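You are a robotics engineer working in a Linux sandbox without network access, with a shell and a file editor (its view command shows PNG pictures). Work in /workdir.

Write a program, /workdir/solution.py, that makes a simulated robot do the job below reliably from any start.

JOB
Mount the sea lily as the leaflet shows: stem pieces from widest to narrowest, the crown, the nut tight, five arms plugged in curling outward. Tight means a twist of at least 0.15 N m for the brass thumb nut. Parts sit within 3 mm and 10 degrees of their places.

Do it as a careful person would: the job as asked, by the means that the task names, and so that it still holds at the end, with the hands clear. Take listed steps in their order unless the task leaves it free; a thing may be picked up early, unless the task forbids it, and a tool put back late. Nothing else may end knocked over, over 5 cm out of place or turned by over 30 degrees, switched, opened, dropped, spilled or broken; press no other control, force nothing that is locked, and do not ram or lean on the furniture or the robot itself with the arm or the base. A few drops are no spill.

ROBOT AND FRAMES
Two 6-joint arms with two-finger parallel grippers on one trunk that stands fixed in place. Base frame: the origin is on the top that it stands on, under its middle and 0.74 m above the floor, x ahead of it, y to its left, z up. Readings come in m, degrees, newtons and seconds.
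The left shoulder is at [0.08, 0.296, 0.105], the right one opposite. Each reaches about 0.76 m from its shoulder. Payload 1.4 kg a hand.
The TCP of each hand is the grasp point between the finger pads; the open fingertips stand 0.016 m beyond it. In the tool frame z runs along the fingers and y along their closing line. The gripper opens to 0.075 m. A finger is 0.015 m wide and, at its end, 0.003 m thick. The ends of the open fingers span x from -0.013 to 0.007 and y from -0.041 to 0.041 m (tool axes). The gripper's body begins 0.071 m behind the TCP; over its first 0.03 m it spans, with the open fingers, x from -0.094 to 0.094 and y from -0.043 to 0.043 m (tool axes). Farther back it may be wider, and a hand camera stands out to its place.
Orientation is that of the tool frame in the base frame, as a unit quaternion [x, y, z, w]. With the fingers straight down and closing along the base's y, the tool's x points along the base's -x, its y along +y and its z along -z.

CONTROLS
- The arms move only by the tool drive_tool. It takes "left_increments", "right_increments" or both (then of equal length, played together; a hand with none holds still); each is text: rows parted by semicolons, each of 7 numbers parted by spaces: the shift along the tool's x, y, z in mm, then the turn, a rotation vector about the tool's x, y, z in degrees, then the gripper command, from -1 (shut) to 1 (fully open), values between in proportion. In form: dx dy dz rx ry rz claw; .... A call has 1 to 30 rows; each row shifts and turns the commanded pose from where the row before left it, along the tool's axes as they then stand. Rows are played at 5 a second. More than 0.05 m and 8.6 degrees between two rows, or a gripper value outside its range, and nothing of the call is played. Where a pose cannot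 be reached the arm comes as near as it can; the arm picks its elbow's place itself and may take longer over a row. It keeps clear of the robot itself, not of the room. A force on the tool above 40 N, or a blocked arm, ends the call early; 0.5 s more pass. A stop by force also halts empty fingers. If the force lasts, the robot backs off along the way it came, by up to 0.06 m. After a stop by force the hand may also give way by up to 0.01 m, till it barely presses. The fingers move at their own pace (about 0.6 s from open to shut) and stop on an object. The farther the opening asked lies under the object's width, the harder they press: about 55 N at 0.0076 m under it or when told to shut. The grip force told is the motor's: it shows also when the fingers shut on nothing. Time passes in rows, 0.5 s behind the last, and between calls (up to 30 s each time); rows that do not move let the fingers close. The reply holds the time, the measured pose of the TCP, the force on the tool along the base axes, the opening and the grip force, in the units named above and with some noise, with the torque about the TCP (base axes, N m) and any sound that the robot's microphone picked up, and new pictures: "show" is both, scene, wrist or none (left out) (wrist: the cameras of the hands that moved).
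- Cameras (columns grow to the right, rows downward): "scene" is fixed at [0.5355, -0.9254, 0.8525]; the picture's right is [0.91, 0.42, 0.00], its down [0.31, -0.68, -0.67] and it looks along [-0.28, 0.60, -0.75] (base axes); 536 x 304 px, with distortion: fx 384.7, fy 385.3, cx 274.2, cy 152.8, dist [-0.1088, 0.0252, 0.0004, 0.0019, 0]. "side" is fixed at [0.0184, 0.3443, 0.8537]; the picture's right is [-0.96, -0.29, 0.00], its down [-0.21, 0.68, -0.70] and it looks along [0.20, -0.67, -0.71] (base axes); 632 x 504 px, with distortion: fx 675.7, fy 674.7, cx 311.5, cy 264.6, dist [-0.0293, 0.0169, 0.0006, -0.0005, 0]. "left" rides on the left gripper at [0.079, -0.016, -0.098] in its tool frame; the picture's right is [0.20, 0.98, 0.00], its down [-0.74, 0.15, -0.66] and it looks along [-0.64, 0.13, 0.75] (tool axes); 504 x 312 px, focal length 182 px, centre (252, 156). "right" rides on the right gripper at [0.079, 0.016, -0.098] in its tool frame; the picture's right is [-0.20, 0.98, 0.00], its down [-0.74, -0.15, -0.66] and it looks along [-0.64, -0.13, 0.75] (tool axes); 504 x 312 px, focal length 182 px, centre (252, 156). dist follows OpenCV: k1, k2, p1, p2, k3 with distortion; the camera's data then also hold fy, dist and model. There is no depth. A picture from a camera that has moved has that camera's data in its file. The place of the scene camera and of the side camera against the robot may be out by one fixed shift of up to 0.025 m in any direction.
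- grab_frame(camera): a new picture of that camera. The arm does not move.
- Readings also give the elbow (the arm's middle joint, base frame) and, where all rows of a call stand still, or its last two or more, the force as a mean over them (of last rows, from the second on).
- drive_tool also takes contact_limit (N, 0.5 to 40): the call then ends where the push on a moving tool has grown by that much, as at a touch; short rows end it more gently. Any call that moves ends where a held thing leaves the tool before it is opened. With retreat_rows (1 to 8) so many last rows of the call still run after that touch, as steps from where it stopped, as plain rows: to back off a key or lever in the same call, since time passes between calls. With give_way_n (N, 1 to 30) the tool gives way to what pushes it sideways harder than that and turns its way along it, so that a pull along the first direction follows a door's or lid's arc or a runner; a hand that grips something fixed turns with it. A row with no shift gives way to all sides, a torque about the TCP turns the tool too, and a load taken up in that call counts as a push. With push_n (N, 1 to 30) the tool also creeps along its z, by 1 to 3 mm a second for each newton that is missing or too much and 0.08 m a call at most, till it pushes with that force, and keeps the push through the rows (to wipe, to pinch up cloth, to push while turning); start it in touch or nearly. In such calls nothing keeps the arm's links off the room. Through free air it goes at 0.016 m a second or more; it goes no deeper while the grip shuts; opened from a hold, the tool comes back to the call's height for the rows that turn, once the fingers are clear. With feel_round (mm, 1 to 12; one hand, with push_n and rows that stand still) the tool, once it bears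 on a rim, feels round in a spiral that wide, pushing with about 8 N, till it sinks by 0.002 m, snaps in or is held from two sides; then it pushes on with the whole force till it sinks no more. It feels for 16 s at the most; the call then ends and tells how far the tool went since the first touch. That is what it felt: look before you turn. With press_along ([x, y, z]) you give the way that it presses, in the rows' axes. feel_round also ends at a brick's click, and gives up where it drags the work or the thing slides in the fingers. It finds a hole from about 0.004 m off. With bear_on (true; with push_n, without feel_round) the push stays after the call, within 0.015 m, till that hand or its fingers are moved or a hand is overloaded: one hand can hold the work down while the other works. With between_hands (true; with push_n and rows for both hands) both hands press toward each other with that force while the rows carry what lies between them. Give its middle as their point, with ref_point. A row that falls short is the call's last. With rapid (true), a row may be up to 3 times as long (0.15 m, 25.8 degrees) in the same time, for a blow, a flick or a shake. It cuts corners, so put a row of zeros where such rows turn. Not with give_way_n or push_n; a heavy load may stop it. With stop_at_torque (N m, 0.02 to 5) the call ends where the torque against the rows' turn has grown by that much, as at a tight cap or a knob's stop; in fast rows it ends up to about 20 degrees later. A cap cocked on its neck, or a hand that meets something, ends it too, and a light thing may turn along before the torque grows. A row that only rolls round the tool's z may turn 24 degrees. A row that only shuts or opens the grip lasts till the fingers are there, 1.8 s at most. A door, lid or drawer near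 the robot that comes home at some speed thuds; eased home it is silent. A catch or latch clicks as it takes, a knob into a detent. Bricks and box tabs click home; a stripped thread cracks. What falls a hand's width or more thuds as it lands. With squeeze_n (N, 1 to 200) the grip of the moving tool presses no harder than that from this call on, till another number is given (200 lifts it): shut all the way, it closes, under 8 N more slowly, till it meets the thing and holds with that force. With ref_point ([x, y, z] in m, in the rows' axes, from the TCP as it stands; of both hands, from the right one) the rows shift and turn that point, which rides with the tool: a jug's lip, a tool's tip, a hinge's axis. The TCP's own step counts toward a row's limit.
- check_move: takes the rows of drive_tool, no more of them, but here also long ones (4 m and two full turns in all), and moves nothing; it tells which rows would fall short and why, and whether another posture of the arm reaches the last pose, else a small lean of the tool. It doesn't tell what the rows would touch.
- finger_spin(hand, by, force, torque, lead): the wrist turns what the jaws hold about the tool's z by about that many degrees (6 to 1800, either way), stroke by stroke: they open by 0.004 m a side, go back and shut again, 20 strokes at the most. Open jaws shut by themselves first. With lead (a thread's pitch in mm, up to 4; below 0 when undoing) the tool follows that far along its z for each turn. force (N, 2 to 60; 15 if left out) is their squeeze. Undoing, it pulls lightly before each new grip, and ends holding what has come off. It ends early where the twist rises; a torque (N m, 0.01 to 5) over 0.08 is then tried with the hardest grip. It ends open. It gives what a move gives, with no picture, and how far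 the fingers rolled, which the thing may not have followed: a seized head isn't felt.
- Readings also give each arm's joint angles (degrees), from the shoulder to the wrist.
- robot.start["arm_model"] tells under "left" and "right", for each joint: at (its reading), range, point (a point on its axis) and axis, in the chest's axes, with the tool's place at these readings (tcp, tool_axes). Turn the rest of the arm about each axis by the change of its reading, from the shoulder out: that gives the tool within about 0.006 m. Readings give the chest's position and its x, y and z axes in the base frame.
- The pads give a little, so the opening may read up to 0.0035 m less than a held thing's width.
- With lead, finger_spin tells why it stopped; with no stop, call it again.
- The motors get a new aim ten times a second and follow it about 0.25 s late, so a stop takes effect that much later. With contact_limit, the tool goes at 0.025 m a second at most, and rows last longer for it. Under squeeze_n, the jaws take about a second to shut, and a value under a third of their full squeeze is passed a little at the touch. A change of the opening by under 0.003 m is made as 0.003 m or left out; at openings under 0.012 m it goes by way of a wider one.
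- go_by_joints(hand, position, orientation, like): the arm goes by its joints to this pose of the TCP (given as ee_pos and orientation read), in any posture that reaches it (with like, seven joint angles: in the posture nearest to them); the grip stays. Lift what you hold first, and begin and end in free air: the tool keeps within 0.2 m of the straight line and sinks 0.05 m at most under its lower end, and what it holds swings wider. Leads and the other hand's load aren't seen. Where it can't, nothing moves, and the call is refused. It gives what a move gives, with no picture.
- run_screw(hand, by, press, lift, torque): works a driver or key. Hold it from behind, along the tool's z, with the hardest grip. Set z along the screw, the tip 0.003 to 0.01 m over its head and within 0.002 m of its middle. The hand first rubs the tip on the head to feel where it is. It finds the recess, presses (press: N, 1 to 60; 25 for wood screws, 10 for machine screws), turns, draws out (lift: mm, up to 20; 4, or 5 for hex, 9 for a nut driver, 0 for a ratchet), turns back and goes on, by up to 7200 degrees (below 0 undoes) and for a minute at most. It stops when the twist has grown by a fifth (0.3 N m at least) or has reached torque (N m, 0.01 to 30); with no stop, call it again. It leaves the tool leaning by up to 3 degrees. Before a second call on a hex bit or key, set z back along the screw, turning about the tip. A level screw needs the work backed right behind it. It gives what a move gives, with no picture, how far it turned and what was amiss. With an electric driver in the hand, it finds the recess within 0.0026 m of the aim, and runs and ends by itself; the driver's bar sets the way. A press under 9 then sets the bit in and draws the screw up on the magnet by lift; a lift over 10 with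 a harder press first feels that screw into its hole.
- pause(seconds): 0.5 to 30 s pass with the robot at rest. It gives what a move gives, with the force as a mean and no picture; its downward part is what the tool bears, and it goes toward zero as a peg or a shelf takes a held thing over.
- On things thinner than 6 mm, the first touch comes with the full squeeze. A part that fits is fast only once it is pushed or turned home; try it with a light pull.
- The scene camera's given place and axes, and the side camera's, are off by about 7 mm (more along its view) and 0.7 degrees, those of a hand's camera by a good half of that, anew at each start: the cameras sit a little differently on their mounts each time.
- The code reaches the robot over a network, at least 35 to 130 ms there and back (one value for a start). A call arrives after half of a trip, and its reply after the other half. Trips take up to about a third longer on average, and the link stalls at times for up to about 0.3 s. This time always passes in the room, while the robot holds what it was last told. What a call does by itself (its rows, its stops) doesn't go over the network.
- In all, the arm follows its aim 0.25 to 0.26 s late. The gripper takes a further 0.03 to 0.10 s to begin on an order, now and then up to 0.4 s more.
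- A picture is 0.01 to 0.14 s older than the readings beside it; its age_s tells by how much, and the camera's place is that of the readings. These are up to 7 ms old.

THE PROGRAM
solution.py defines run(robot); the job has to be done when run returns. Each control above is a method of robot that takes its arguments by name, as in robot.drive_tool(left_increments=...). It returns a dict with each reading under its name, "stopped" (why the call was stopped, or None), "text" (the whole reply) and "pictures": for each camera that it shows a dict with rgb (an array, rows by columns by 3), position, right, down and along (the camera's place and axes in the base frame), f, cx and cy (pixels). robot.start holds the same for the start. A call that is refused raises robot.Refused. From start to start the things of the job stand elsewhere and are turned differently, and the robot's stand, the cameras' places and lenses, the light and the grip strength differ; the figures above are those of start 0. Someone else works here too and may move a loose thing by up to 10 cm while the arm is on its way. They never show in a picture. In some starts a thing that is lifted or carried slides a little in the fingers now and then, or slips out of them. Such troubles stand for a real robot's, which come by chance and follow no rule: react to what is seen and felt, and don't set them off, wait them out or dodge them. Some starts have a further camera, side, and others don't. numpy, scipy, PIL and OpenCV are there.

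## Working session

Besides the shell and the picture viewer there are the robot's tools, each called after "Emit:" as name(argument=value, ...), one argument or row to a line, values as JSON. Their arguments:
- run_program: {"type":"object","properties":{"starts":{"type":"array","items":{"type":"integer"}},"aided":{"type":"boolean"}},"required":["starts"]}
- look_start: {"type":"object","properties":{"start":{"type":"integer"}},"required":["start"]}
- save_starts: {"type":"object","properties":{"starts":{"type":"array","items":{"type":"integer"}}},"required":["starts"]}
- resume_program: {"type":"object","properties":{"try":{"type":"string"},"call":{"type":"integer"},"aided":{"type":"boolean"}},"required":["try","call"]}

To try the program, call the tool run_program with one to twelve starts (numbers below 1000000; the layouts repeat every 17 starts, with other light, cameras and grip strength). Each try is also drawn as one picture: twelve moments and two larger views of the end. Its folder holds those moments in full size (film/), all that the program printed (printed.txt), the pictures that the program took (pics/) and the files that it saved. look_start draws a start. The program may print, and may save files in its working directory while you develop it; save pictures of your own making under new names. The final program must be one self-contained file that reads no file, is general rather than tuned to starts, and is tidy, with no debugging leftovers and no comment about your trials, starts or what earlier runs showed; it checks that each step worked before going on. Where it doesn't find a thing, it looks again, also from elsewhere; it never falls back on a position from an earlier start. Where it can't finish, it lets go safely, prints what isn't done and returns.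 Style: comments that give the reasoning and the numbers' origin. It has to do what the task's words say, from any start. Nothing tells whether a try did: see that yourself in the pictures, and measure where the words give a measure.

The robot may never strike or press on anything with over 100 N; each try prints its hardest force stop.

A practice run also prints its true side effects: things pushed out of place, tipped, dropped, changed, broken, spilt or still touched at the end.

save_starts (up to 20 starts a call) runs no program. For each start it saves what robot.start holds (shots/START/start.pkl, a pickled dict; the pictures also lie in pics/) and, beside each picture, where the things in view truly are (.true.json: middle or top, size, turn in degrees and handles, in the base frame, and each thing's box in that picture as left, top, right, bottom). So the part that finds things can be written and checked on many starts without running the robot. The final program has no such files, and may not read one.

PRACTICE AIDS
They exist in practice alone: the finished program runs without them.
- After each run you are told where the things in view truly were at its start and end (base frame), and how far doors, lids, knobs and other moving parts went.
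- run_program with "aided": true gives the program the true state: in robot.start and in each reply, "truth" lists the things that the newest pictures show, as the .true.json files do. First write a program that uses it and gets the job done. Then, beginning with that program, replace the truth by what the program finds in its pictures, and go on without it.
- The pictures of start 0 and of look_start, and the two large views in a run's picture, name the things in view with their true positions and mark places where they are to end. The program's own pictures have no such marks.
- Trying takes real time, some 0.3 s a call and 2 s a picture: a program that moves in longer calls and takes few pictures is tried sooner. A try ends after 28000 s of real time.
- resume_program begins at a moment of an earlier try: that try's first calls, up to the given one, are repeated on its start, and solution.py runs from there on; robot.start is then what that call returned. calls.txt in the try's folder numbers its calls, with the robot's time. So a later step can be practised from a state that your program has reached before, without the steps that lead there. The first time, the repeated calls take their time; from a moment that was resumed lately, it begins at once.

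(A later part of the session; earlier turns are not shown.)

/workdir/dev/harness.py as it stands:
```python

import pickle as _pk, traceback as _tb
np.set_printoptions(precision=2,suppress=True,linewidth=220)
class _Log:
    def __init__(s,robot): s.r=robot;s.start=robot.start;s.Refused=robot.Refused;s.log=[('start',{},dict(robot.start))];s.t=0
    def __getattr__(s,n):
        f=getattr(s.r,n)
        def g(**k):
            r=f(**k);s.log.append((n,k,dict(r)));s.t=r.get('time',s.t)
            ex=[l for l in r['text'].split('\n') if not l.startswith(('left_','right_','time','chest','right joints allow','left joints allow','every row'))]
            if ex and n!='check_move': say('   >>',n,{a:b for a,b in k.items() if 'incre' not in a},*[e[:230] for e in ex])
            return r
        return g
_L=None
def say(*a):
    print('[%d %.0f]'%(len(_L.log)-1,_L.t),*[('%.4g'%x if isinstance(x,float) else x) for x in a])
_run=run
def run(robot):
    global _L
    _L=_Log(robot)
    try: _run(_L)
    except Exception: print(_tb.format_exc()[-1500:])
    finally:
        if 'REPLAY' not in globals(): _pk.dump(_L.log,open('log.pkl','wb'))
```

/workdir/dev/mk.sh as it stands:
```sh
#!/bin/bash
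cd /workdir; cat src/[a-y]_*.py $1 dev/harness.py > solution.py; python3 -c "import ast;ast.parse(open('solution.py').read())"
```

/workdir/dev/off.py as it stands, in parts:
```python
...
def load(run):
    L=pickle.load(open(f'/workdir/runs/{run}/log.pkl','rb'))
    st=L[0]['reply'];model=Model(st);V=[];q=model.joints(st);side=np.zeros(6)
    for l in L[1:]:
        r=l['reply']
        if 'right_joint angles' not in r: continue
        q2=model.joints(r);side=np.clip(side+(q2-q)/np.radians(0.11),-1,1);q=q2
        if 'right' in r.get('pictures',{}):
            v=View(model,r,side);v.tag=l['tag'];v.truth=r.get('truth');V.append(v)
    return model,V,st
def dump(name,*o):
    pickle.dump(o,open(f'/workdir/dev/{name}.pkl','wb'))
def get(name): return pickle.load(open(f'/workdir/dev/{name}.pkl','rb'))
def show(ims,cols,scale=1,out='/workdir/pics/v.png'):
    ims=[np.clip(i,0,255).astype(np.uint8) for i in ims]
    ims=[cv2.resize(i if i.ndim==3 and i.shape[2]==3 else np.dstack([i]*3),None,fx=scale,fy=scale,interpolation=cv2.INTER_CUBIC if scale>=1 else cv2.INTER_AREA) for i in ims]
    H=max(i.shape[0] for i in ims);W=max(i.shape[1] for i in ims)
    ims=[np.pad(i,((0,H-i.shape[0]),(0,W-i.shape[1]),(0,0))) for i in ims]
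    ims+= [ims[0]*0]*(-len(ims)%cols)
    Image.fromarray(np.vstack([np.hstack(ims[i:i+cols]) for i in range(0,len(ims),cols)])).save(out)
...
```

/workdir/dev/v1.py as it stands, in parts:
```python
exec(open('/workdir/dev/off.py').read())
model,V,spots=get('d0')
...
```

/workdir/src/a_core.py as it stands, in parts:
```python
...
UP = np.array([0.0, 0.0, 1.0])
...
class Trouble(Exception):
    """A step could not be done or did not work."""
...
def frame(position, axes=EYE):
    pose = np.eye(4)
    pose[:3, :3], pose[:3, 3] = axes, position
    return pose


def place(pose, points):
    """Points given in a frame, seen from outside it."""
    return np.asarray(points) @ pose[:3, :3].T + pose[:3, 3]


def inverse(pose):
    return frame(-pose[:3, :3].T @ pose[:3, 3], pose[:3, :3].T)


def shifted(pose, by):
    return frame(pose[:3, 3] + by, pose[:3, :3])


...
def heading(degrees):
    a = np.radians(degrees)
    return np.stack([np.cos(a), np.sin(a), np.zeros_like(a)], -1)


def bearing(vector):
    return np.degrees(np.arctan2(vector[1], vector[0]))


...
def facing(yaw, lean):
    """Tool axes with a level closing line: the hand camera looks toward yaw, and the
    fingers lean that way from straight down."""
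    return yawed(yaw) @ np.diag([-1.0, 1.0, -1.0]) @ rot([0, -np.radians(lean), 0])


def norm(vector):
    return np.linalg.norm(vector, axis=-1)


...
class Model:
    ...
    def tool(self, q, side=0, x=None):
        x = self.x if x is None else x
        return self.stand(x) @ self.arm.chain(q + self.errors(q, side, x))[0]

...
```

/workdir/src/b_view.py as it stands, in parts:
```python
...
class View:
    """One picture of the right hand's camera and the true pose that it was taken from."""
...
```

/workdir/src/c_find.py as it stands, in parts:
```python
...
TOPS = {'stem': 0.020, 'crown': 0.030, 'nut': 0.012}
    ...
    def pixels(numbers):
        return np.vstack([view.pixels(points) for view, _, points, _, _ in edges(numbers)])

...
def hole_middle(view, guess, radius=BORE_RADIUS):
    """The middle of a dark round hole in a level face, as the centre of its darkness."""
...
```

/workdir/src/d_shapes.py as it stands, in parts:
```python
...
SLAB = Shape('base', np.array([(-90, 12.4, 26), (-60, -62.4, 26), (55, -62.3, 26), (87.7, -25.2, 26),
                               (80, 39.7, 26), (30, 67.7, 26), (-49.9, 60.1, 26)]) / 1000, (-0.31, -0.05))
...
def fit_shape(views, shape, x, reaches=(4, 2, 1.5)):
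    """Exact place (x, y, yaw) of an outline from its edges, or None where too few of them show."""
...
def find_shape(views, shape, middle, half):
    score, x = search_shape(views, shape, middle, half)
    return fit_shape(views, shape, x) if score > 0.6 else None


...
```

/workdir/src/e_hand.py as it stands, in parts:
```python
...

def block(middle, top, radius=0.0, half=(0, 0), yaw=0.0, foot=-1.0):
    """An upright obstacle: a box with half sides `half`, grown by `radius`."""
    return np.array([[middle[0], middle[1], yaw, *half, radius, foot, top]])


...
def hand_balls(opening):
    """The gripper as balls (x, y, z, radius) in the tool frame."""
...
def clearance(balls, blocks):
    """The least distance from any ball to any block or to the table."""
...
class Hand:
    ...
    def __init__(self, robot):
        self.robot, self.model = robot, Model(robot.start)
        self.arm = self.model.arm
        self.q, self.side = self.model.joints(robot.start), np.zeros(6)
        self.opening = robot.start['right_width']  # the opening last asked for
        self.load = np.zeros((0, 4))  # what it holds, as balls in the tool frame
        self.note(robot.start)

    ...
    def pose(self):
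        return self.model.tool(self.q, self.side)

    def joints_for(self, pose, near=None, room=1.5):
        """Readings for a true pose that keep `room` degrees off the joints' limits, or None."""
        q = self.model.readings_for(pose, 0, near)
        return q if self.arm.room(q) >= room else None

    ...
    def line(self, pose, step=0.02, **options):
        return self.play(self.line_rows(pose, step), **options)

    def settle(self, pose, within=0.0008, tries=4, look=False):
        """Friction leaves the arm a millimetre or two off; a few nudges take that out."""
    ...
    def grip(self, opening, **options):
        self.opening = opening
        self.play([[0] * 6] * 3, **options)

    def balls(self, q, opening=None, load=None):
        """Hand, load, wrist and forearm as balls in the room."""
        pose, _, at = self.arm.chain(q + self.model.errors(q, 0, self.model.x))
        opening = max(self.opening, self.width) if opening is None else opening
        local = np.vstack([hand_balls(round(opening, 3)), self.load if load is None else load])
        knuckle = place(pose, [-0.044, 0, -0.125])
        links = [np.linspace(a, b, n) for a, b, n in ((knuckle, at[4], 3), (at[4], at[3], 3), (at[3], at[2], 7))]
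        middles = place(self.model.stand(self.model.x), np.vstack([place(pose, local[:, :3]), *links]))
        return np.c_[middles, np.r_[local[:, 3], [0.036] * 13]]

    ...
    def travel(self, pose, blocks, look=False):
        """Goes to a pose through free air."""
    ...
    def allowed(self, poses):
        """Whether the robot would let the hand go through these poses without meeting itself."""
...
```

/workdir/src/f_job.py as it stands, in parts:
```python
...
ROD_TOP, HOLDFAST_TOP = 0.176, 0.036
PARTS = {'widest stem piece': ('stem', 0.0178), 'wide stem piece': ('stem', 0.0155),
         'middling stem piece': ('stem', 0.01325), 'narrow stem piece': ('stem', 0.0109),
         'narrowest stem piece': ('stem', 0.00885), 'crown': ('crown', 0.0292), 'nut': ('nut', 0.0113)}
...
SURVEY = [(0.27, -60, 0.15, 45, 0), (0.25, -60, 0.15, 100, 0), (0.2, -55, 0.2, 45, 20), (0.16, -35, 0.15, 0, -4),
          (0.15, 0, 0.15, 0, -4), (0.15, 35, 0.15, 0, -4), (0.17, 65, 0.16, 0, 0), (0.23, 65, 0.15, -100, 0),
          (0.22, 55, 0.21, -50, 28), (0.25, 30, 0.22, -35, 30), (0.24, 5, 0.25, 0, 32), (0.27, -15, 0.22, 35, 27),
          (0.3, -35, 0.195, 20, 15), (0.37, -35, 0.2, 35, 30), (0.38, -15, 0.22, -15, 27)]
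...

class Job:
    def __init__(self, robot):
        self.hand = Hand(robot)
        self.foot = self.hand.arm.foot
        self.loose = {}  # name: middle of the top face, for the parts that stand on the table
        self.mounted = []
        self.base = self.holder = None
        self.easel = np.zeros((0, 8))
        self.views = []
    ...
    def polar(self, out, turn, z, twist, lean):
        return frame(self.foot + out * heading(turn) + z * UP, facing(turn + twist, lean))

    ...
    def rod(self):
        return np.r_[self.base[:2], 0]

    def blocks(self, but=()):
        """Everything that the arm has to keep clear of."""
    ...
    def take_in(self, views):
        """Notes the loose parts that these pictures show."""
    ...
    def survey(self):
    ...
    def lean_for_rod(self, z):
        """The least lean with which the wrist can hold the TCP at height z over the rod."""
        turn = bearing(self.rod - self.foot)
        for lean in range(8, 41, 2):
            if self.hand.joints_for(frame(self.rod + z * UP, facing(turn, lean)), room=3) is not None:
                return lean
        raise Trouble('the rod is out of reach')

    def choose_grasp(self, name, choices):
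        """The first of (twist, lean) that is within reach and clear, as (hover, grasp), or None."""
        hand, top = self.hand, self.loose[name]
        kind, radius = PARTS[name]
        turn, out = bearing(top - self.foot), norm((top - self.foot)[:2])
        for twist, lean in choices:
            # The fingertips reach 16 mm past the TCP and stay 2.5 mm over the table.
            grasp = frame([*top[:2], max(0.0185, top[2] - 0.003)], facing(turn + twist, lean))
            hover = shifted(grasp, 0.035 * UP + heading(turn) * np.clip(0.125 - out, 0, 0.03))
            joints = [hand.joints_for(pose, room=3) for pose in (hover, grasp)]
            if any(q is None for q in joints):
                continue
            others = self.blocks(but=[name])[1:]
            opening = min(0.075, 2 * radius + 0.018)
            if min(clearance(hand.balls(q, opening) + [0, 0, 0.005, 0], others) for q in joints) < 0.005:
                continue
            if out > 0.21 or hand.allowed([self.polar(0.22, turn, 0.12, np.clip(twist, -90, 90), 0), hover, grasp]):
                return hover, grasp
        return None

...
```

View /workdir/pics/v.png

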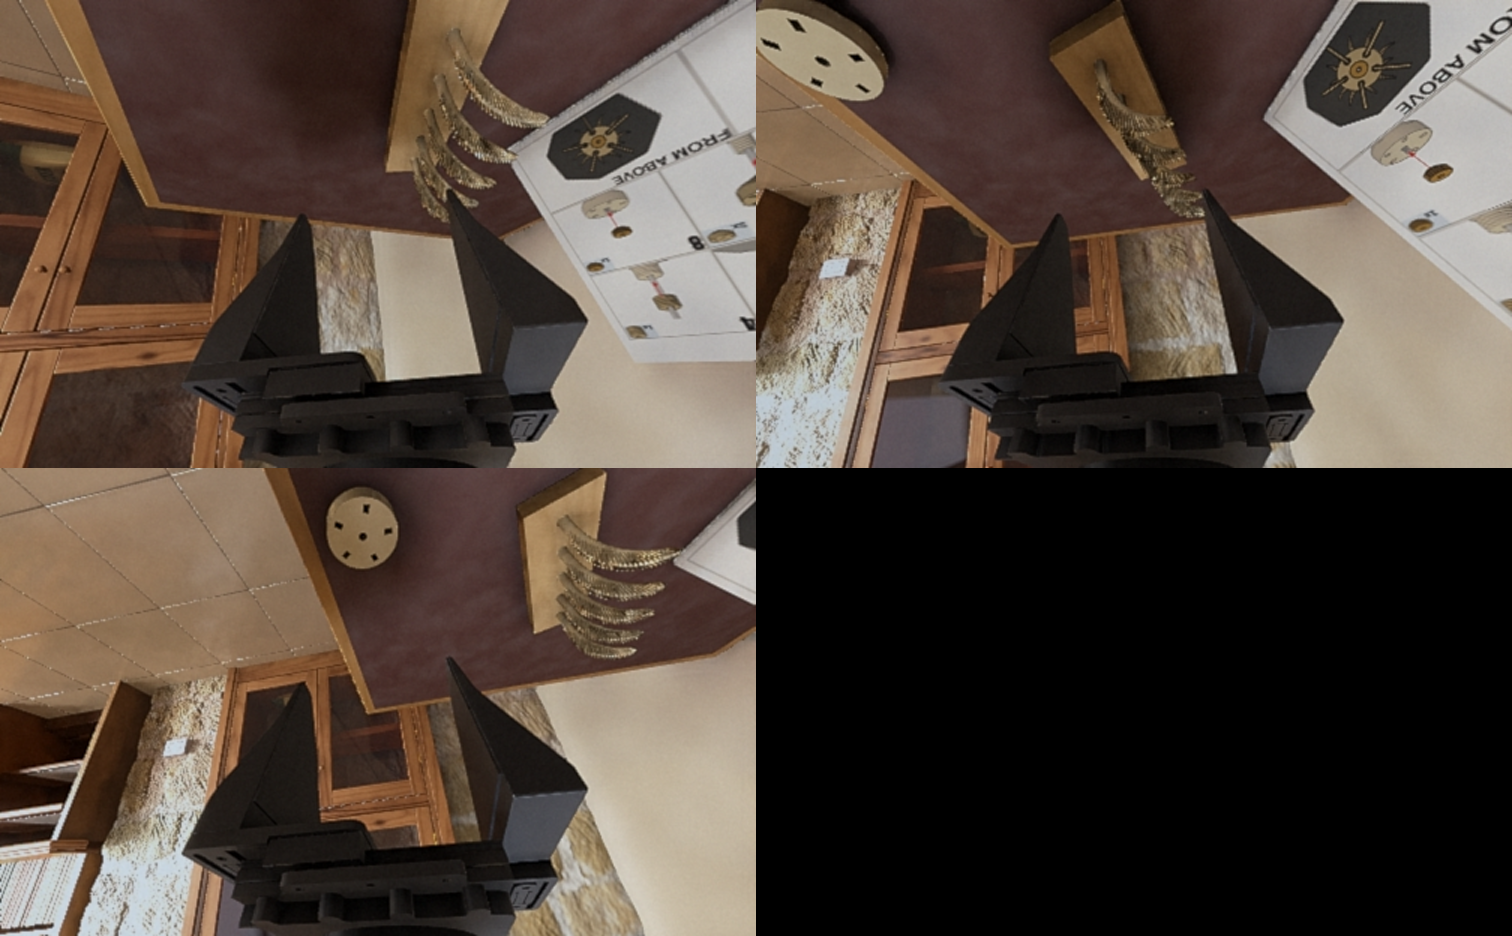

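```bash
cd /workdir && cp -r src dev/src_old1 && python3 - <<'E'
s=open('src/f_job.py').read()
i=s.index("    def choose_grasp(self")
s=s[:i]+'''    def grasp_at(self, name, top, twist, lean):
        """Hover and grasp poses for a part whose top is there; the fingertips stay 2 mm over the table."""
        turn, out = bearing(top - self.foot), norm((top - self.foot)[:2])
        axes, balls = facing(turn + twist, lean), hand_balls(0.03)
        lowest = (balls[:, :3] @ axes[2] - balls[:, 3]).min()
        grasp = frame([*top[:2], max(0.0035 - lowest, TOPS[PARTS[name][0]] - 0.008)], axes)
        return shifted(grasp, 0.04 * UP + heading(turn) * np.clip(0.125 - out, 0, 0.03)), grasp

    def fits(self, name, top, twist, lean):
        """Whether that grasp is within reach and clear of other things and of the robot itself."""
        hand, poses = self.hand, self.grasp_at(name, top, twist, lean)
        joints = [hand.joints_for(pose, room=3) for pose in poses]
        if any(q is None for q in joints):
            return False
        others, opening = self.blocks(but=[name])[1:], opening_for(name)
        if min(clearance(hand.balls(q, opening, NO_LOAD) + [0, 0, 0.005, 0], others) for q in joints) < 0.005:
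            return False
        turn, out = bearing(top - self.foot), norm((top - self.foot)[:2])
        return out > 0.21 or hand.allowed([self.polar(0.22, turn, 0.12, np.clip(twist, -90, 90), 0), *poses])

    def seek(self, name):
        """Looks round until the part shows."""
        self.loose.pop(name, None)
        for stop in SURVEY[3:] + SURVEY[:3]:
            try:
                if name in self.take_in([self.hand.travel(self.polar(*stop), self.blocks(), look=True)]):
                    return
            except Trouble:
                continue
        raise Trouble(f'the {name} is nowhere to be seen')

    def pick(self, name, choices):
        """Takes a part with the first (twist, lean) that fits. Returns that, or None if none does."""
        hand, (kind, radius) = self.hand, PARTS[name]
        for _ in range(6):
            if name not in self.loose:
                self.seek(name)
            before = self.loose[name]
            choice = next((c for c in choices if self.fits(name, before, *c)), None)
            if choice is None:
                return None
            hand.opening = 0.075
            view = hand.travel(self.grasp_at(name, before, *choice)[0], self.blocks(), look=True)
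            if name not in self.take_in([view]):
                say('not seen', name)
                del self.loose[name]
                continue
            if norm(self.loose[name] - before) > 0.004:
                say('moved', name, (self.loose[name] - before) * 1000)
                continue
            hover, grasp = self.grasp_at(name, self.loose[name], *choice)
            hand.opening = opening_for(name)
            hand.line(shifted(grasp, 0.006 * UP))
            hand.settle(grasp, 0.0012)
            hand.grip(0, look=True)
            top = hole_middle(hand.view, self.loose[name])
            say('grip', name, choice, hand.width, hand.reply['right_grasp_force'], None if top is None else place(inverse(hand.pose), top) * 1000)
            if top is None or abs(hand.width + 0.002 - 2 * radius) > 0.003:
                hand.grip(opening_for(name))
                hand.line(hover)
                continue
            del self.loose[name]
            self.held = inverse(hand.pose) @ frame(top)
            hand.load = np.array([[*place(self.held, -UP * TOPS[kind] / 2), radius]])
            hand.line(hover)
            return choice
        raise Trouble(f'could not take hold of the {name}')

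    def put_down(self, name, top, twist, lean):
        hand = self.hand
        hover, grasp = self.grasp_at(name, top, twist, lean)
        hand.travel(hover, self.blocks())
        hand.line(shifted(grasp, 0.006 * UP))
        hand.settle(grasp, 0.0015)
        self.loose[name] = np.r_[(hand.pose @ self.held)[:2, 3], TOPS[PARTS[name][0]]]
        hand.release(opening_for(name))
        hand.line(hover)

    def take(self, name):
        """Takes a part so that it is upright when the hand leans as it has to over the rod."""
        lean = self.lean_for_rod(0.222 if name == 'crown' else 0.21)
        twists = (0, -20, 20, -40, 40, -60, 60, -80, 80)
        for _ in range(3):
            choice = self.pick(name, [(twist, more) for more in (lean, lean + 8, lean + 16) for twist in twists])
            if choice:
                return choice[1]
            # Close to its own foot the arm cannot lean that way, so the part is first set farther out.
            choice = self.pick(name, [(twist, back) for back in (0, -10, -20, -30) for twist in (-45, -30, -60, 45, 0)])
            if choice is None:
                break
            here = (self.hand.pose @ self.held)[:3, 3] * [1, 1, 0] + TOPS[PARTS[name][0]] * UP
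            spots = [self.foot + out * heading(turn) + here[2] * UP for out in (0.17, 0.19, 0.22) for turn in range(-50, 80, 10)]
            for spot in sorted(spots, key=lambda s: norm(s - here)):
                if (clearance(np.array([[*spot[:2], 0.02, 0]]), self.blocks()) >= 0.02 and self.fits(name, spot, *choice)
                        and any(self.fits(name, spot, twist, lean) for twist in twists)
                        and clearance(np.array([[*spot[:2], 0.02, 0]]) , self.blocks()) > 0):
                    break
            self.put_down(name, spot, *choice)
        raise Trouble(f'the {name} is out of reach')

    def mount(self, name):
        hand, (kind, radius) = self.hand, PARTS[name]
        lean = self.take(name)
        axes, height = facing(bearing(self.rod - self.foot), lean), TOPS[kind]

        def over(z, off=0):
            return frame(self.rod + off + UP * (z + height) - axes @ self.held[:3, 3], axes)

        def bottom():
            return (hand.pose @ self.held)[:3, 3] - height * UP

        view = hand.travel(over(ROD_TOP + 0.009), self.blocks(), look=True)
        base = fit_shape([view], SLAB, self.base)
        top = hole_middle(view, bottom() + height * UP)
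        say('at rod', hand.width, 'base', None if base is None else (base - self.base) * 1000, 'held', None if top is None else (top - bottom() - height * UP) * 1000)
        if base is None:
            self.base = find_shape([view], SLAB, self.base, 0.12)
            say('base moved', self.base)
            hand.travel(over(ROD_TOP + 0.009), self.blocks(), look=True)
        elif norm(base[:2] - self.base[:2]) > 0.001:
            self.base = base
        self.held[:3, 3] = place(inverse(view.tool), top)
        if kind == 'nut':
            return over, bottom
        for off in [np.zeros(3)] + [r * heading(a) for r, n in ((0.0015, 6), (0.003, 10)) for a in np.arange(n) * 360 / n]:
            hand.settle(over(ROD_TOP + 0.003, off), 0.0007, 5)
            was = bottom()
            hand.line(shifted(hand.pose, -0.011 * UP), step=0.003)
            say('hop', off * 1000, (was - self.rod - ROD_TOP * UP) * 1000, (bottom() - self.rod - ROD_TOP * UP) * 1000)
            if bottom()[2] < ROD_TOP - 0.0035:
                break
            hand.line(over(ROD_TOP + 0.004, off), step=0.005)
        else:
            raise Trouble(f'the {name} does not go on the rod')
        seat = HOLDFAST_TOP + sum(TOPS[PARTS[n][0]] for n in self.mounted)
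        goal = over(seat + 0.001, off)
        goal[2, 3] = max(goal[2, 3], ROD_TOP - 0.066)
        hand.line(goal, step=0.008)
        say('down', (bottom() - self.rod - seat * UP) * 1000, hand.force)
        hand.release(min(0.075, opening_for(name) + 0.01))
        self.mounted.append(name)
        hand.line(frame([*hand.pose[:2, 3], ROD_TOP + 0.025], axes), look=True)
'''
s=s.replace('''class Job:''','''def opening_for(name):
    return min(0.075, 2 * PARTS[name][1] + 0.018)


class Job:''')
s=s.replace("clearance(np.array([[*spot[:2], 0.02, 0]]), self.blocks()) >= 0.02 and","clearance(np.array([[*spot[:2], 0.1, 0]]), self.blocks() + [0, 0, 0, 0, 0, 0, 0, 1]) >= 0.04 and").replace('''
                        and clearance(np.array([[*spot[:2], 0.02, 0]]) , self.blocks()) > 0):''','):')
open('src/f_job.py','w').write(s)
s=open('src/e_hand.py').read()
s=s.replace('''def block(middle''','''NO_LOAD = np.zeros((0, 4))


def block(middle''',1).replace("self.load = np.zeros((0, 4))  #","self.load = NO_LOAD  #")
s=s.replace('''    def balls(self, q''','''    def release(self, opening):
        self.load = NO_LOAD
        self.grip(opening)

    def balls(self, q''')
open('src/e_hand.py','w').write(s)
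E
cat >> dev/harness.py <<'E'

def save(job,tag):
    r=job.hand.robot;job.hand.robot=None
    _pk.dump(_flat(job),open(f'state_{tag}.pkl','wb'));job.hand.robot=r
    say('saved',tag)
def _flat(o):
    n=type(o).__name__
    if n=='View':
        d=dict(o.__dict__);d['matches']={};d['features']=None;d['rgb']=d['rgb'].astype(np.uint8);return ('@','View',d)
    if n in('Job','Hand','Model','Kinematics'): return ('@',n,{k:_flat(v) for k,v in o.__dict__.items()})
    if type(o) is list: return [_flat(v) for v in o]
    return o
def _unflat(o):
    if type(o) is tuple and len(o)==3 and isinstance(o[0],str) and o[0]=='@':
        c=globals()[o[1]];x=c.__new__(c);x.__dict__={k:_unflat(v) for k,v in o[2].items()}
        if o[1]=='View': x.rgb=x.rgb.astype(np.float32)
        return x
    if type(o) is list: return [_unflat(v) for v in o]
    return o
def restore(robot,run,tag):
    job=_unflat(_pk.load(open(f'/workdir/runs/{run}/state_{tag}.pkl','rb')));job.hand.robot=robot
    return job
def truth(job,name):
    return [(t['centre'],t['yaw'],t['tilt']) for t in job.hand.reply.get('truth') or [] if name in t['name']]
E
cat > dev/x3.py <<'E'

def run(robot):
    job=Job(robot);hand=job.hand
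    job.survey();say('base',job.base,'holder',job.holder,list(job.loose),len(job.easel));save(job,'survey')
    for name in list(PARTS)[:6]:
        job.mount(name);say(truth(job,name))
    save(job,'crown')
    job.mount('nut');save(job,'nut')
E
dev/mk.sh dev/x3.py
```

```text
(no output)
```

Emit:
run_program(
  starts=[0,10],
  aided=true,
)

```text
start 0: the program ran to its end; ended at 313 s after 205 calls; force stops 1, the hardest at 41 N; side effects: lily nut is still touched; picture: runs/011_start0/film.png
truly, at the start (base frame, m): sea lily base middle [0.33, -0.26, 0.088], turned -54.0 degrees; widest stem piece middle [0.163, -0.26, 0.01], turned -56.0 degrees; wide stem piece middle [0.236, -0.085, 0.01], turned -50.0 degrees; middling stem piece middle [0.102, -0.186, 0.01], turned -78.0 degrees; narrow stem piece middle [0.153, -0.389, 0.01], turned -59.0 degrees; narrowest stem piece middle [0.283, -0.115, 0.01], turned -17.0 degrees; sea lily crown middle [0.317, -0.536, 0.015], turned -9.0 degrees; feathery arm middle [0.468, -0.415, 0.056], turned 67.0 degrees; feathery arm middle [0.5, -0.428, 0.056], turned 67.0 degrees; feathery arm middle [0.531, -0.442, 0.056], turned 67.0 degrees; feathery arm middle [0.562, -0.455, 0.056], turned 67.0 degrees; feathery arm middle [0.594, -0.468, 0.056], turned 67.0 degrees; brass thumb nut middle [0.239, -0.422, 0.006], turned -122.0 degrees; arm holder middle [0.524, -0.459, 0.011], turned -23.0 degrees
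truly, at the end (base frame, m): sea lily base middle [0.331, -0.26, 0.088], turned -54.0 degrees; widest stem piece middle [0.328, -0.262, 0.046], turned -27.0 degrees; wide stem piece middle [0.329, -0.263, 0.066], turned -98.0 degrees; middling stem piece middle [0.328, -0.263, 0.086], turned -99.0 degrees; narrow stem piece middle [0.329, -0.262, 0.106], turned 33.0 degrees; narrowest stem piece middle [0.328, -0.263, 0.126], turned -49.0 degrees; sea lily crown middle [0.329, -0.263, 0.151], turned 44.0 degrees; feathery arm middle [0.468, -0.415, 0.056], turned 67.0 degrees; feathery arm middle [0.5, -0.428, 0.056], turned 67.0 degrees; feathery arm middle [0.531, -0.442, 0.056], turned 67.0 degrees; feathery arm middle [0.562, -0.455, 0.056], turned 67.0 degrees; feathery arm middle [0.594, -0.468, 0.056], turned 67.0 degrees; brass thumb nut middle [0.327, -0.264, 0.194], turned -80.0 degrees; sea lily leaflet middle [0.595, -0.152, 0.133], turned -52.0 degrees; arm holder middle [0.524, -0.459, 0.011], turned -23.0 degrees
66]    >> drive_tool {'show': 'wrist'} stops so far: 1, the hardest at 41 N
[179 266] [([0.329, -0.262, 0.174], -49.0, 0)]
[180 272]    >> drive_tool {'show': 'wrist'} stops so far: 1, the hardest at 41 N
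[181 273]    >> drive_tool {} stops so far: 1, the hardest at 41 N
[182 274]    >> drive_tool {} stops so far: 1, the hardest at 41 N
[183 276]    >> drive_tool {'show': 'wrist'} stops so far: 1, the hardest at 41 N
[183 276] grip crown (0, 16) 0.057 54.8 [-2.93  0.41 -7.75]
[184 277]    >> drive_tool {} stops so far: 1, the hardest at 41 N
[185 283]    >> drive_tool {'show': 'wrist'} stops so far: 1, the hardest at 41 N
[185 283] at rod 0.057 base [ 0.47 -1.93 -6.14] held [-0.37 -0.35  0.  ]
[186 284]    >> drive_tool {} stops so far: 1, the hardest at 41 N
[187 285]    >> drive_tool {} stops so far: 1, the hardest at 41 N
[188 286]    >> drive_tool {} stops so far: 1, the hardest at 41 N
[189 287]    >> drive_tool {} stops so far: 1, the hardest at 41 N
[190 288]    >> drive_tool {} stops so far: 1, the hardest at 41 N
[191 289]    >> drive_tool {} stops so far: 1, the hardest at 41 N
[191 289] hop [0. 0. 0.] [ 1.17 -0.35  2.76] [ 0.26 -0.47 -0.47]
[192 290]    >> drive_tool {} stops so far: 1, the hardest at 41 N
[193 291]    >> drive_tool {} stops so far: 1, the hardest at 41 N
[194 292]    >> drive_tool {} stops so far: 1, the hardest at 41 N
[195 292]    >> drive_tool {} stops so far: 1, the hardest at 41 N
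[196 294]    >> drive_tool {} stops so far: 1, the hardest at 41 N
[196 294] hop [1.5 0.  0. ] [1.65 0.01 2.63] [ 0.32  0.08 -7.06]
[197 295]    >> drive_tool {} stops so far: 1, the hardest at 41 N
[197 295] down [-1.24 -0.15 26.81] [-1.1 -0.9 16.7]
[198 297]    >> drive_tool {} stops so far: 1, the hardest at 41 N
[199 298]    >> drive_tool {'show': 'wrist'} stops so far: 1, the hardest at 41 N
[199 298] [([0.329, -0.263, 0.151], 44.0, 0)]
[199 298] saved crown
[200 303]    >> drive_tool {'show': 'wrist'} stops so far: 1, the hardest at 41 N
[201 304]    >> drive_tool {} stops so far: 1, the hardest at 41 N
[202 305]    >> drive_tool {} stops so far: 1, the hardest at 41 N
[203 307]    >> drive_tool {'show': 'wrist'} stops so far: 1, the hardest at 41 N
[203 307] grip nut (0, 14) 0.0227 54.7 [0.32 0.24 5.43]
[204 308]    >> drive_tool {} stops so far: 1, the hardest at 41 N
[205 313]    >> drive_tool {'show': 'wrist'} stops so far: 1, the hardest at 41 N
[205 313] at rod 0.0227 base [0.16 0.89 0.44] held [ 0.01 -0.    0.  ]
[205 313] saved nut

start 10: the program ran to its end; ended at 399 s after 354 calls; force stops 2, the hardest at 50 N; side effects: lily stem4 is still touched; picture: runs/011_start10/film.png
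truly, at the start (base frame, m): sea lily base middle [0.34, -0.251, 0.088], turned -64.0 degrees; widest stem piece middle [0.134, -0.262, 0.01], turned -58.0 degrees; wide stem piece middle [0.237, -0.131, 0.01], turned -50.0 degrees; middling stem piece middle [0.149, -0.046, 0.01], turned -9.0 degrees; narrow stem piece middle [0.241, -0.407, 0.01], turned -66.0 degrees; narrowest stem piece middle [0.181, -0.19, 0.01], turned -67.0 degrees; sea lily crown middle [0.376, -0.489, 0.015], turned -53.0 degrees; feathery arm middle [0.567, -0.356, 0.056], turned 17.0 degrees; feathery arm middle [0.577, -0.389, 0.056], turned 17.0 degrees; feathery arm middle [0.587, -0.421, 0.056], turned 17.0 degrees; feathery arm middle [0.597, -0.454, 0.056], turned 17.0 degrees; feathery arm middle [0.607, -0.486, 0.056], turned 17.0 degrees; brass thumb nut middle [0.317, -0.4, 0.006], turned -115.0 degrees; arm holder middle [0.569, -0.427, 0.011], turned -73.0 degrees
truly, at the end (base frame, m): sea lily base middle [0.34, -0.251, 0.088], turned -64.0 degrees; widest stem piece middle [0.338, -0.253, 0.046], turned -62.0 degrees; wide stem piece middle [0.338, -0.253, 0.066], turned -93.0 degrees; middling stem piece middle [0.337, -0.253, 0.086], turned -63.0 degrees; narrow stem piece middle [0.338, -0.253, 0.106], turned -37.0 degrees; narrowest stem piece middle [0.337, -0.257, 0.186], turned -86.0 degrees; sea lily crown middle [0.376, -0.489, 0.015], turned -53.0 degrees; feathery arm middle [0.567, -0.356, 0.056], turned 17.0 degrees; feathery arm middle [0.577, -0.389, 0.056], turned 17.0 degrees; feathery arm middle [0.587, -0.421, 0.056], turned 17.0 degrees; feathery arm middle [0.597, -0.454, 0.056], turned 17.0 degrees; feathery arm middle [0.607, -0.486,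 0.056], turned 17.0 degrees; brass thumb nut middle [0.317, -0.4, 0.006], turned -115.0 degrees; sea lily leaflet middle [0.613, -0.137, 0.133], turned -45.0 degrees; arm holder middle [0.569, -0.427, 0.011], turned -73.0 degrees
at 50 N
[330 376]    >> drive_tool {} stops so far: 2, the hardest at 50 N
[331 377]    >> drive_tool {} stops so far: 2, the hardest at 50 N
[331 377] hop [-2.43  1.76  0.  ] [-2.15  2.02  3.29] [-3.2   1.87 -1.76]
[332 378]    >> drive_tool {} stops so far: 2, the hardest at 50 N
[333 379]    >> drive_tool {} stops so far: 2, the hardest at 50 N
[334 380]    >> drive_tool {} stops so far: 2, the hardest at 50 N
[335 381]    >> drive_tool {} stops so far: 2, the hardest at 50 N
[336 381]    >> drive_tool {} stops so far: 2, the hardest at 50 N
[337 382]    >> drive_tool {} stops so far: 2, the hardest at 50 N
[338 384]    >> drive_tool {} stops so far: 2, the hardest at 50 N
[338 384] hop [-3.  0.  0.] [-3.93 -0.58  2.65] [-4.77 -0.78 -1.78]
[339 384]    >> drive_tool {} stops so far: 2, the hardest at 50 N
[340 385]    >> drive_tool {} stops so far: 2, the hardest at 50 N
[341 386]    >> drive_tool {} stops so far: 2, the hardest at 50 N
[342 387]    >> drive_tool {} stops so far: 2, the hardest at 50 N
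[342 387] hop [-2.43 -1.76  0.  ] [-1.94 -1.97  2.88] [-3.16 -2.21 -1.69]
[343 388]    >> drive_tool {} stops so far: 2, the hardest at 50 N
[344 389]    >> drive_tool {} stops so far: 2, the hardest at 50 N
[345 390]    >> drive_tool {} stops so far: 2, the hardest at 50 N
[346 391]    >> drive_tool {} stops so far: 2, the hardest at 50 N
[346 391] hop [-0.93 -2.85  0.  ] [-0.61 -3.27  2.85] [-1.49 -3.8  -1.83]
[347 392]    >> drive_tool {} stops so far: 2, the hardest at 50 N
[348 393]    >> drive_tool {} stops so far: 2, the hardest at 50 N
[349 394]    >> drive_tool {} stops so far: 2, the hardest at 50 N
[349 394] hop [ 0.93 -2.85  0.  ] [ 0.88 -2.47  2.66] [-0.06 -2.73 -1.74]
[350 395]    >> drive_tool {} stops so far: 2, the hardest at 50 N
[351 396]    >> drive_tool {} stops so far: 2, the hardest at 50 N
[352 397]    >> drive_tool {} stops so far: 2, the hardest at 50 N
[353 398]    >> drive_tool {} stops so far: 2, the hardest at 50 N
[353 398] hop [ 2.43 -1.76  0.  ] [ 2.84 -1.41  3.01] [ 2.12 -1.71 -1.89]
[354 399]    >> drive_tool {} stops so far: 2, the hardest at 50 N
Traceback (most recent call last):
  File "solution.py", line 1130, in run
    try: _run(_L)
         ~~~~^^^^
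  File "solution.py", line 1107, in run
    job.mount(name);say(truth(job,name))
    ~~~~~~~~~^^^^^^
  File "solution.py", line 1093, in mount
    raise Trouble(f'the {name} does not go on the rod')
<run_path>.Trouble: the narrowest stem piece does not go on the rod
```

```bash
cd /workdir && grep -v "stops so far: [0-9], the hardest at [0-9]* N$" runs/011_start0/printed.txt | cut -c1-260 | head -70; echo; grep -v "} stops so far" runs/011_start10/printed.txt | cut -c1-260 | head -70
```

```text
[15 42] base [ 0.33 -0.26  5.34] holder [ 0.52 -0.45  2.74] ['middling stem piece', 'narrow stem piece', 'widest stem piece', 'wide stem piece', 'nut', 'crown', 'narrowest stem piece'] 12
[15 42] saved survey
[23 64] grip widest stem piece (-40, 14) 0.0336 55.3 [-0.23  1.14 -1.94]
[25 70] at rod 0.0336 base [0.21 0.38 6.53] held [ 1.49 -0.06  0.  ]
[28 73] hop [0. 0. 0.] [0.48 0.24 2.82] [ 0.73 -0.12 -7.9 ]
[29 75] down [ 0.87 -0.17 57.53] [5.6 0.8 2. ]
[31 79] [([0.328, -0.262, 0.046], -27.0, 0)]
[38 91] grip wide stem piece (0, 14) 0.0297 54.7 [-0.6   0.73 -1.84]
[40 98] at rod 0.0297 base [-0.33  1.25  9.11] held [0.47 0.01 0.  ]
[46 103] hop [0. 0. 0.] [0.68 0.23 3.1 ] [ 0.7  -0.23 -2.38]
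[51 108] hop [1.5 0.  0. ] [1.67 0.52 2.83] [ 0.43  0.29 -1.04]
[58 115] hop [0.75 1.3  0.  ] [0.94 1.8  2.89] [-0.31  1.63 -1.  ]
[65 122] hop [-0.75  1.3   0.  ] [-0.56  0.48  4.17] [-1.82  1.28 -1.2 ]
[71 128] hop [-1.5  0.   0. ] [-1.39 -0.65  2.76] [-2.54 -0.89 -1.34]
[77 134] hop [-0.75 -1.3   0.  ] [-0.35 -1.2   2.69] [-2.9  -1.59 -1.23]
[83 140] hop [ 0.75 -1.3   0.  ] [ 0.9  -1.45  3.32] [-1.48 -1.85 -1.33]
[89 145] hop [3. 0. 0.] [3.19 0.24 3.23] [ 0.8  -0.29 -4.72]
[90 148]    >> drive_tool {} stops so far: 1, the hardest at 41 N stopped in row 10 (right hand): the force on the tool passed its limit at 41 N (the readings are from after the stop); the commanded pose is now the measured one
[90 148] down [ -0.3   -1.01 105.08] [-1.9 -0.3 -0.6]
[92 151] [([0.329, -0.263, 0.066], -98.0, 0)]
[100 160] grip middling stem piece (-40, 14) 0.0245 55.1 [-1.26  0.67 -2.37]
[102 166] at rod 0.0245 base [ 0.59 -1.21 -5.16] held [ 0.38 -0.09 -0.  ]
[105 169] hop [0. 0. 0.] [-0.11 -0.06  2.74] [-0.11 -0.2  -6.79]
[106 172] down [ 0.27  0.39 16.77] [1.1 0.1 0.6]
[108 175] [([0.328, -0.263, 0.086], -100.0, 0)]
[116 186] grip narrow stem piece (-40, 14) 0.021 55 [-0.2   0.17 -2.24]
[118 193] at rod 0.021 base [ 0.2  -0.99 -4.97] held [ 1.63 -0.13 -0.  ]
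[122 197] hop [0. 0. 0.] [0.28 0.32 2.81] [ 0.39  0.41 -7.93]
[123 199] down [ 0.01 -0.08  3.81] [ 0.4 -0.7  0.9]
[125 203] [([0.329, -0.262, 0.106], 33.0, 0)]
[129 212] grip narrowest stem piece (0, 14) 0.0168 55.1 [-2.54  1.68 -2.25]
[131 217] at rod 0.0168 base [-0.57  1.89  9.74] held [-0.76 -2.37  0.  ]
[137 223] hop [0. 0. 0.] [0.29 0.09 1.63] [-0.04  0.28 -0.99]
[143 229] hop [1.5 0.  0. ] [ 1.39 -0.29  3.61] [ 0.22 -0.52 -1.03]
[150 236] hop [0.75 1.3  0.  ] [1.07 2.4  3.25] [-1.92  1.94 -0.8 ]
[156 242] hop [-0.75  1.3   0.  ] [-0.79  1.4   3.07] [-1.85  1.23 -1.06]
[163 248] hop [-1.5  0.   0. ] [-1.85 -0.08  4.29] [-2.43  0.87 -1.12]
[170 255] hop [-0.75 -1.3   0.  ] [-2.02 -1.77  2.94] [-2.91 -1.81 -1.22]
[176 261] hop [ 0.75 -1.3   0.  ] [ 1.31 -1.25  3.27] [ 0.05 -1.45 -8.42]
[177 263] down [-0.46 -1.49 42.59] [-4.8 -1.  24.6]
[179 266] [([0.329, -0.262, 0.174], -49.0, 0)]
[183 276] grip crown (0, 16) 0.057 54.8 [-2.93  0.41 -7.75]
[185 283] at rod 0.057 base [ 0.47 -1.93 -6.14] held [-0.37 -0.35  0.  ]
[191 289] hop [0. 0. 0.] [ 1.17 -0.35  2.76] [ 0.26 -0.47 -0.47]
[196 294] hop [1.5 0.  0. ] [1.65 0.01 2.63] [ 0.32  0.08 -7.06]
[197 295] down [-1.24 -0.15 26.81] [-1.1 -0.9 16.7]
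[199 298] [([0.329, -0.263, 0.151], 44.0, 0)]
[199 298] saved crown
[203 307] grip nut (0, 14) 0.0227 54.7 [0.32 0.24 5.43]
[205 313] at rod 0.0227 base [0.16 0.89 0.44] held [ 0.01 -0.    0.  ]
[205 313] saved nut

[15 41] base [ 0.31 -0.25  5.16] holder [ 0.55 -0.42  1.87] ['middling stem piece', 'widest stem piece', 'narrowest stem piece', 'wide stem piece', 'nut', 'crown', 'narrow stem piece'] 12
[15 41] saved survey
[50 64]    >> drive_tool {} right hand out of reach, approached as far as the arm can: row 1 (row 1: the arm would meet the robot's body; short by 0.007 m and 1.0 degrees)
[51 65]    >> drive_tool {} right hand out of reach, approached as far as the arm can: row 1 (row 1: the arm would meet the robot's body; short by 0.007 m and 1.0 degrees)
[52 66]    >> drive_tool {} right hand out of reach, approached as far as the arm can: row 1 (row 1: the arm would meet the robot's body; short by 0.007 m and 1.0 degrees)
[53 66]    >> drive_tool {} right hand out of reach, approached as far as the arm can: row 1 (row 1: the arm would meet the robot's body; short by 0.007 m and 1.0 degrees)
[54 68] grip widest stem piece (-45, -10) 0.0346 59.5 [-0.94  0.04  4.04]
[72 85] grip widest stem piece (-20, 10) 0.0335 59 [-2.12  0.69 -3.09]
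[74 92] at rod 0.0335 base [-0.01  0.52  5.11] held [ 0.94 -0.36 -0.  ]
[80 97] hop [0. 0. 0.] [0.72 0.03 3.71] [ 0.27 -0.09 -1.79]
[83 100] hop [1.5 0.  0. ] [1.64 0.09 2.97] [ 1.28  0.05 -1.91]
[88 105] hop [0.75 1.3  0.  ] [1.12 1.48 2.69] [-0.03  1.4  -1.68]
[94 111] hop [-0.75  1.3   0.  ] [-0.1   1.33  2.78] [-1.78  1.06 -1.86]
[98 114] hop [-1.5  0.   0. ] [-1.69  0.5   3.13] [-2.69  0.38 -1.69]
[103 119] hop [-0.75 -1.3   0.  ] [-0.61 -1.56  2.37] [-1.28 -1.53 -1.95]
[107 123] hop [ 0.75 -1.3   0.  ] [ 0.91 -1.26  2.62] [ 0.03 -1.46 -1.77]
[114 129] hop [3. 0. 0.] [2.7  0.18 2.83] [ 1.77  0.4  -7.02]
[115 132] down [ 2.74  0.03 58.86] [ 0.2 -0.5  1.7]
[117 135] [([0.338, -0.253, 0.046], -62.0, 0)]
[123 146] grip wide stem piece (0, 10) 0.0299 58.8 [ 0.57  0.65 -3.14]
[125 152] at rod 0.0299 base [-0.13  1.4   8.11] held [0.89 0.35 0.  ]
[130 157] hop [0. 0. 0.] [-0.41  0.24  3.5 ] [ 0.38 -0.06 -7.25]
[131 160] down [ 0.27  0.07 37.84] [ 2.6 -0.4  1.4]
[133 163] [([0.338, -0.253, 0.066], -93.0, 0)]
[138 173] grip middling stem piece (0, 10) 0.0255 59.1 [-2.44  0.07 -3.03]
[140 180] at rod 0.0255 base [-0.01 -0.06 -1.65] held [-1.54 -0.32 -0.  ]
[146 186] hop [0. 0. 0.] [-0.34  0.4   3.85] [-0.64  0.4  -1.45]
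[153 192] hop [1.5 0.  0. ] [ 0.97 -0.25  2.73] [-0.78 -0.45 -1.31]
[160 198] hop [0.75 1.3  0.  ] [0.34 0.95 3.06] [-0.77  0.83 -1.4 ]
[167 205] hop [-0.75  1.3   0.  ] [-1.67  0.99  2.55] [-2.88  0.93 -1.53]
[172 209] hop [-1.5  0.   0. ] [-0.96  0.06  2.73] [-2.21 -0.16 -1.4 ]
[179 216] hop [-0.75 -1.3   0.  ] [-0.01 -1.29  2.88] [-1.54 -1.54 -1.56]
[186 222] hop [ 0.75 -1.3   0.  ] [ 0.31 -2.11  3.91] [ 0.14 -2.33 -1.3 ]
[191 226] hop [3. 0. 0.] [ 2.92 -0.11  2.77] [ 1.94 -0.16 -6.42]
[192 229] down [ 2.25 -0.3  18.42] [2.9 1.3 4. ]
[194 233] [([0.337, -0.253, 0.086], -63.0, 0)]
[200 243] grip narrow stem piece (0, 10) 0.0205 59 [-2.09 -2.48 -2.33]
[202 249] at rod 0.0205 base [ 0.26 -1.5  -2.78] held [-0.36  3.13  0.  ]
[206 253] hop [0. 0. 0.] [-0.59 -0.05  2.75] [ 0.4  -0.64 -2.14]
[213 259] hop [1.5 0.  0. ] [1.59 0.2  3.67] [ 0.31 -0.06 -2.2 ]
[219 265] hop [0.75 1.3  0.  ] [0.62 1.28 2.79] [-1.21  1.1  -2.18]
[226 271] hop [-0.75  1.3   0.  ] [-0.84  1.62  3.69] [-1.1   1.04 -2.3 ]
[232 276] hop [-1.5  0.   0. ] [-1.73 -0.02  3.02] [-3.48 -0.3  -2.17]
[237 281] hop [-0.75 -1.3   0.  ] [-0.42 -1.08  3.07] [-2.49 -1.4  -2.03]
[241 285] hop [ 0.75 -1.3   0.  ] [ 1.19 -1.39  2.82] [ 0.91 -1.28 -2.09]
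[245 289] hop [3. 0. 0.] [ 2.95 -0.09  3.41] [ 2.25 -0.16 -2.39]
[252 295] hop [2.43 1.76 0.  ] [2.26 1.9  2.  ] [ 3.07  2.07 -9.2 ]
[253 298] down [-0.21  1.33 66.1 ] [0.5 0.4 2.5]
[255 300] [([0.338, -0.253, 0.106], -37.0, 0)]
[262 310] grip narrowest stem piece (-20, 10) 0.0166 59.3 [-1.44  0.97 -2.66]
[264 316] at rod 0.0166 base [ 0.21  0.29 -2.81] held [ 1.27  0.77 -0.  ]
[268 320] hop [0. 0. 0.] [-0.08  0.36  3.16] [-1.06  0.21 -1.6 ]
[275 326] hop [1.5 0.  0. ] [ 1.06 -0.35  3.64] [ 1.19 -0.34 -1.6 ]
[279 330] hop [0.75 1.3  0.  ] [0.57 1.7  3.02] [ 0.34  1.81 -1.7 ]
[284 335] hop [-0.75  1.3   0.  ] [-0.73  1.28  2.68] [-2.26  0.93 -1.69]
[291 341] hop [-1.5  0.   0. ] [-2.07 -0.88  2.64] [-2.2  -0.96 -1.52]
[296 346] hop [-0.75 -1.3   0.  ] [-0.21 -1.38  2.75] [-2.23 -1.72 -1.62]
[303 352] hop [ 0.75 -1.3   0.  ] [ 0.33 -2.    3.31] [-1.49 -2.24 -1.78]
[308 356] hop [3. 0. 0.] [2.74 0.18 3.51] [ 1.3   0.54 -1.43]
[313 361] hop [2.43 1.76 0.  ] [2.31 1.74 3.41] [ 0.63  1.41 -1.76]
[320 367] hop [0.93 2.85 0.  ] [0.59 3.01 4.  ] [ 0.3   2.47 -1.91]
[327 373] hop [-0.93  2.85  0.  ] [-0.35  2.35  3.86] [-0.45  2.58 -1.73]
[331 377] hop [-2.43  1.76  0.  ] [-2.15  2.02  3.29] [-3.2   1.87 -1.76]
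[338 384] hop [-3.  0.  0.] [-3.93 -0.58  2.65] [-4.77 -0.78 -1.78]
[342 387] hop [-2.43 -1.76  0.  ] [-1.94 -1.97  2.88] [-3.16 -2.21 -1.69]
[346 391] hop [-0.93 -2.85  0.  ] [-0.61 -3.27  2.85] [-1.49 -3.8  -1.83]
[349 394] hop [ 0.93 -2.85  0.  ] [ 0.88 -2.47  2.66] [-0.06 -2.73 -1.74]
[353 398] hop [ 2.43 -1.76  0.  ] [ 2.84 -1.41  3.01] [ 2.12 -1.71 -1.89]
Traceback (most recent call last):
  File "solution.py", line 1130, in run
```

```bash
cd /workdir && cat >> dev/off.py <<'E'
_h=open('/workdir/dev/harness.py').read();exec(_h[_h.index('def _flat'):_h.index('def truth(')].replace('_pk','pickle'))
def replay(run,tag='survey',job=None):
    """job at the checkpoint, and per call (index,name,kwargs,reply,q,side,view)"""
    job=job or restore(None,run,tag);m=job.hand.model
    L=pickle.load(open(f'/workdir/runs/{run}/log.pkl','rb'));q=None;side=np.zeros(6);out=[]
    for i,(n,k,r) in enumerate(L):
        if 'right_joint angles' not in r: out.append(None);continue
        q2=m.joints(r)
        if q is not None: side=np.clip(side+(q2-q)/np.radians(0.12),-1,1)
        q=q2
        out.append(dict(i=i,n=n,k=k,r=r,q=q,side=side,pose=m.tool(q,side),v=View(m,r,side) if 'right' in r.get('pictures',{}) else None))
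    return job,out
def crop(v,at,h=50,w=None):
    c=v.pixels(np.array(at)) if len(at)==3 else at
    return cv2.getRectSubPix(v.rgb,(2*(w or h),2*h),(float(round(c[0]))-0.5,float(round(c[1]))-0.5))
E
cat > dev/v2.py <<'E'
exec(open('/workdir/dev/off.py').read())
job,C=replay('011_start0')
ims=[]
for row in ((23,38,100,116,129,183),(25,40,102,118,131,185)):
    for i in row:
        v=C[i]['v'];ims.append(crop(v,place(v.tool,[0,0,0.01]),55,42))
show(ims,6,3)
E
python3 dev/v2.py
```

```text
(no output)
```

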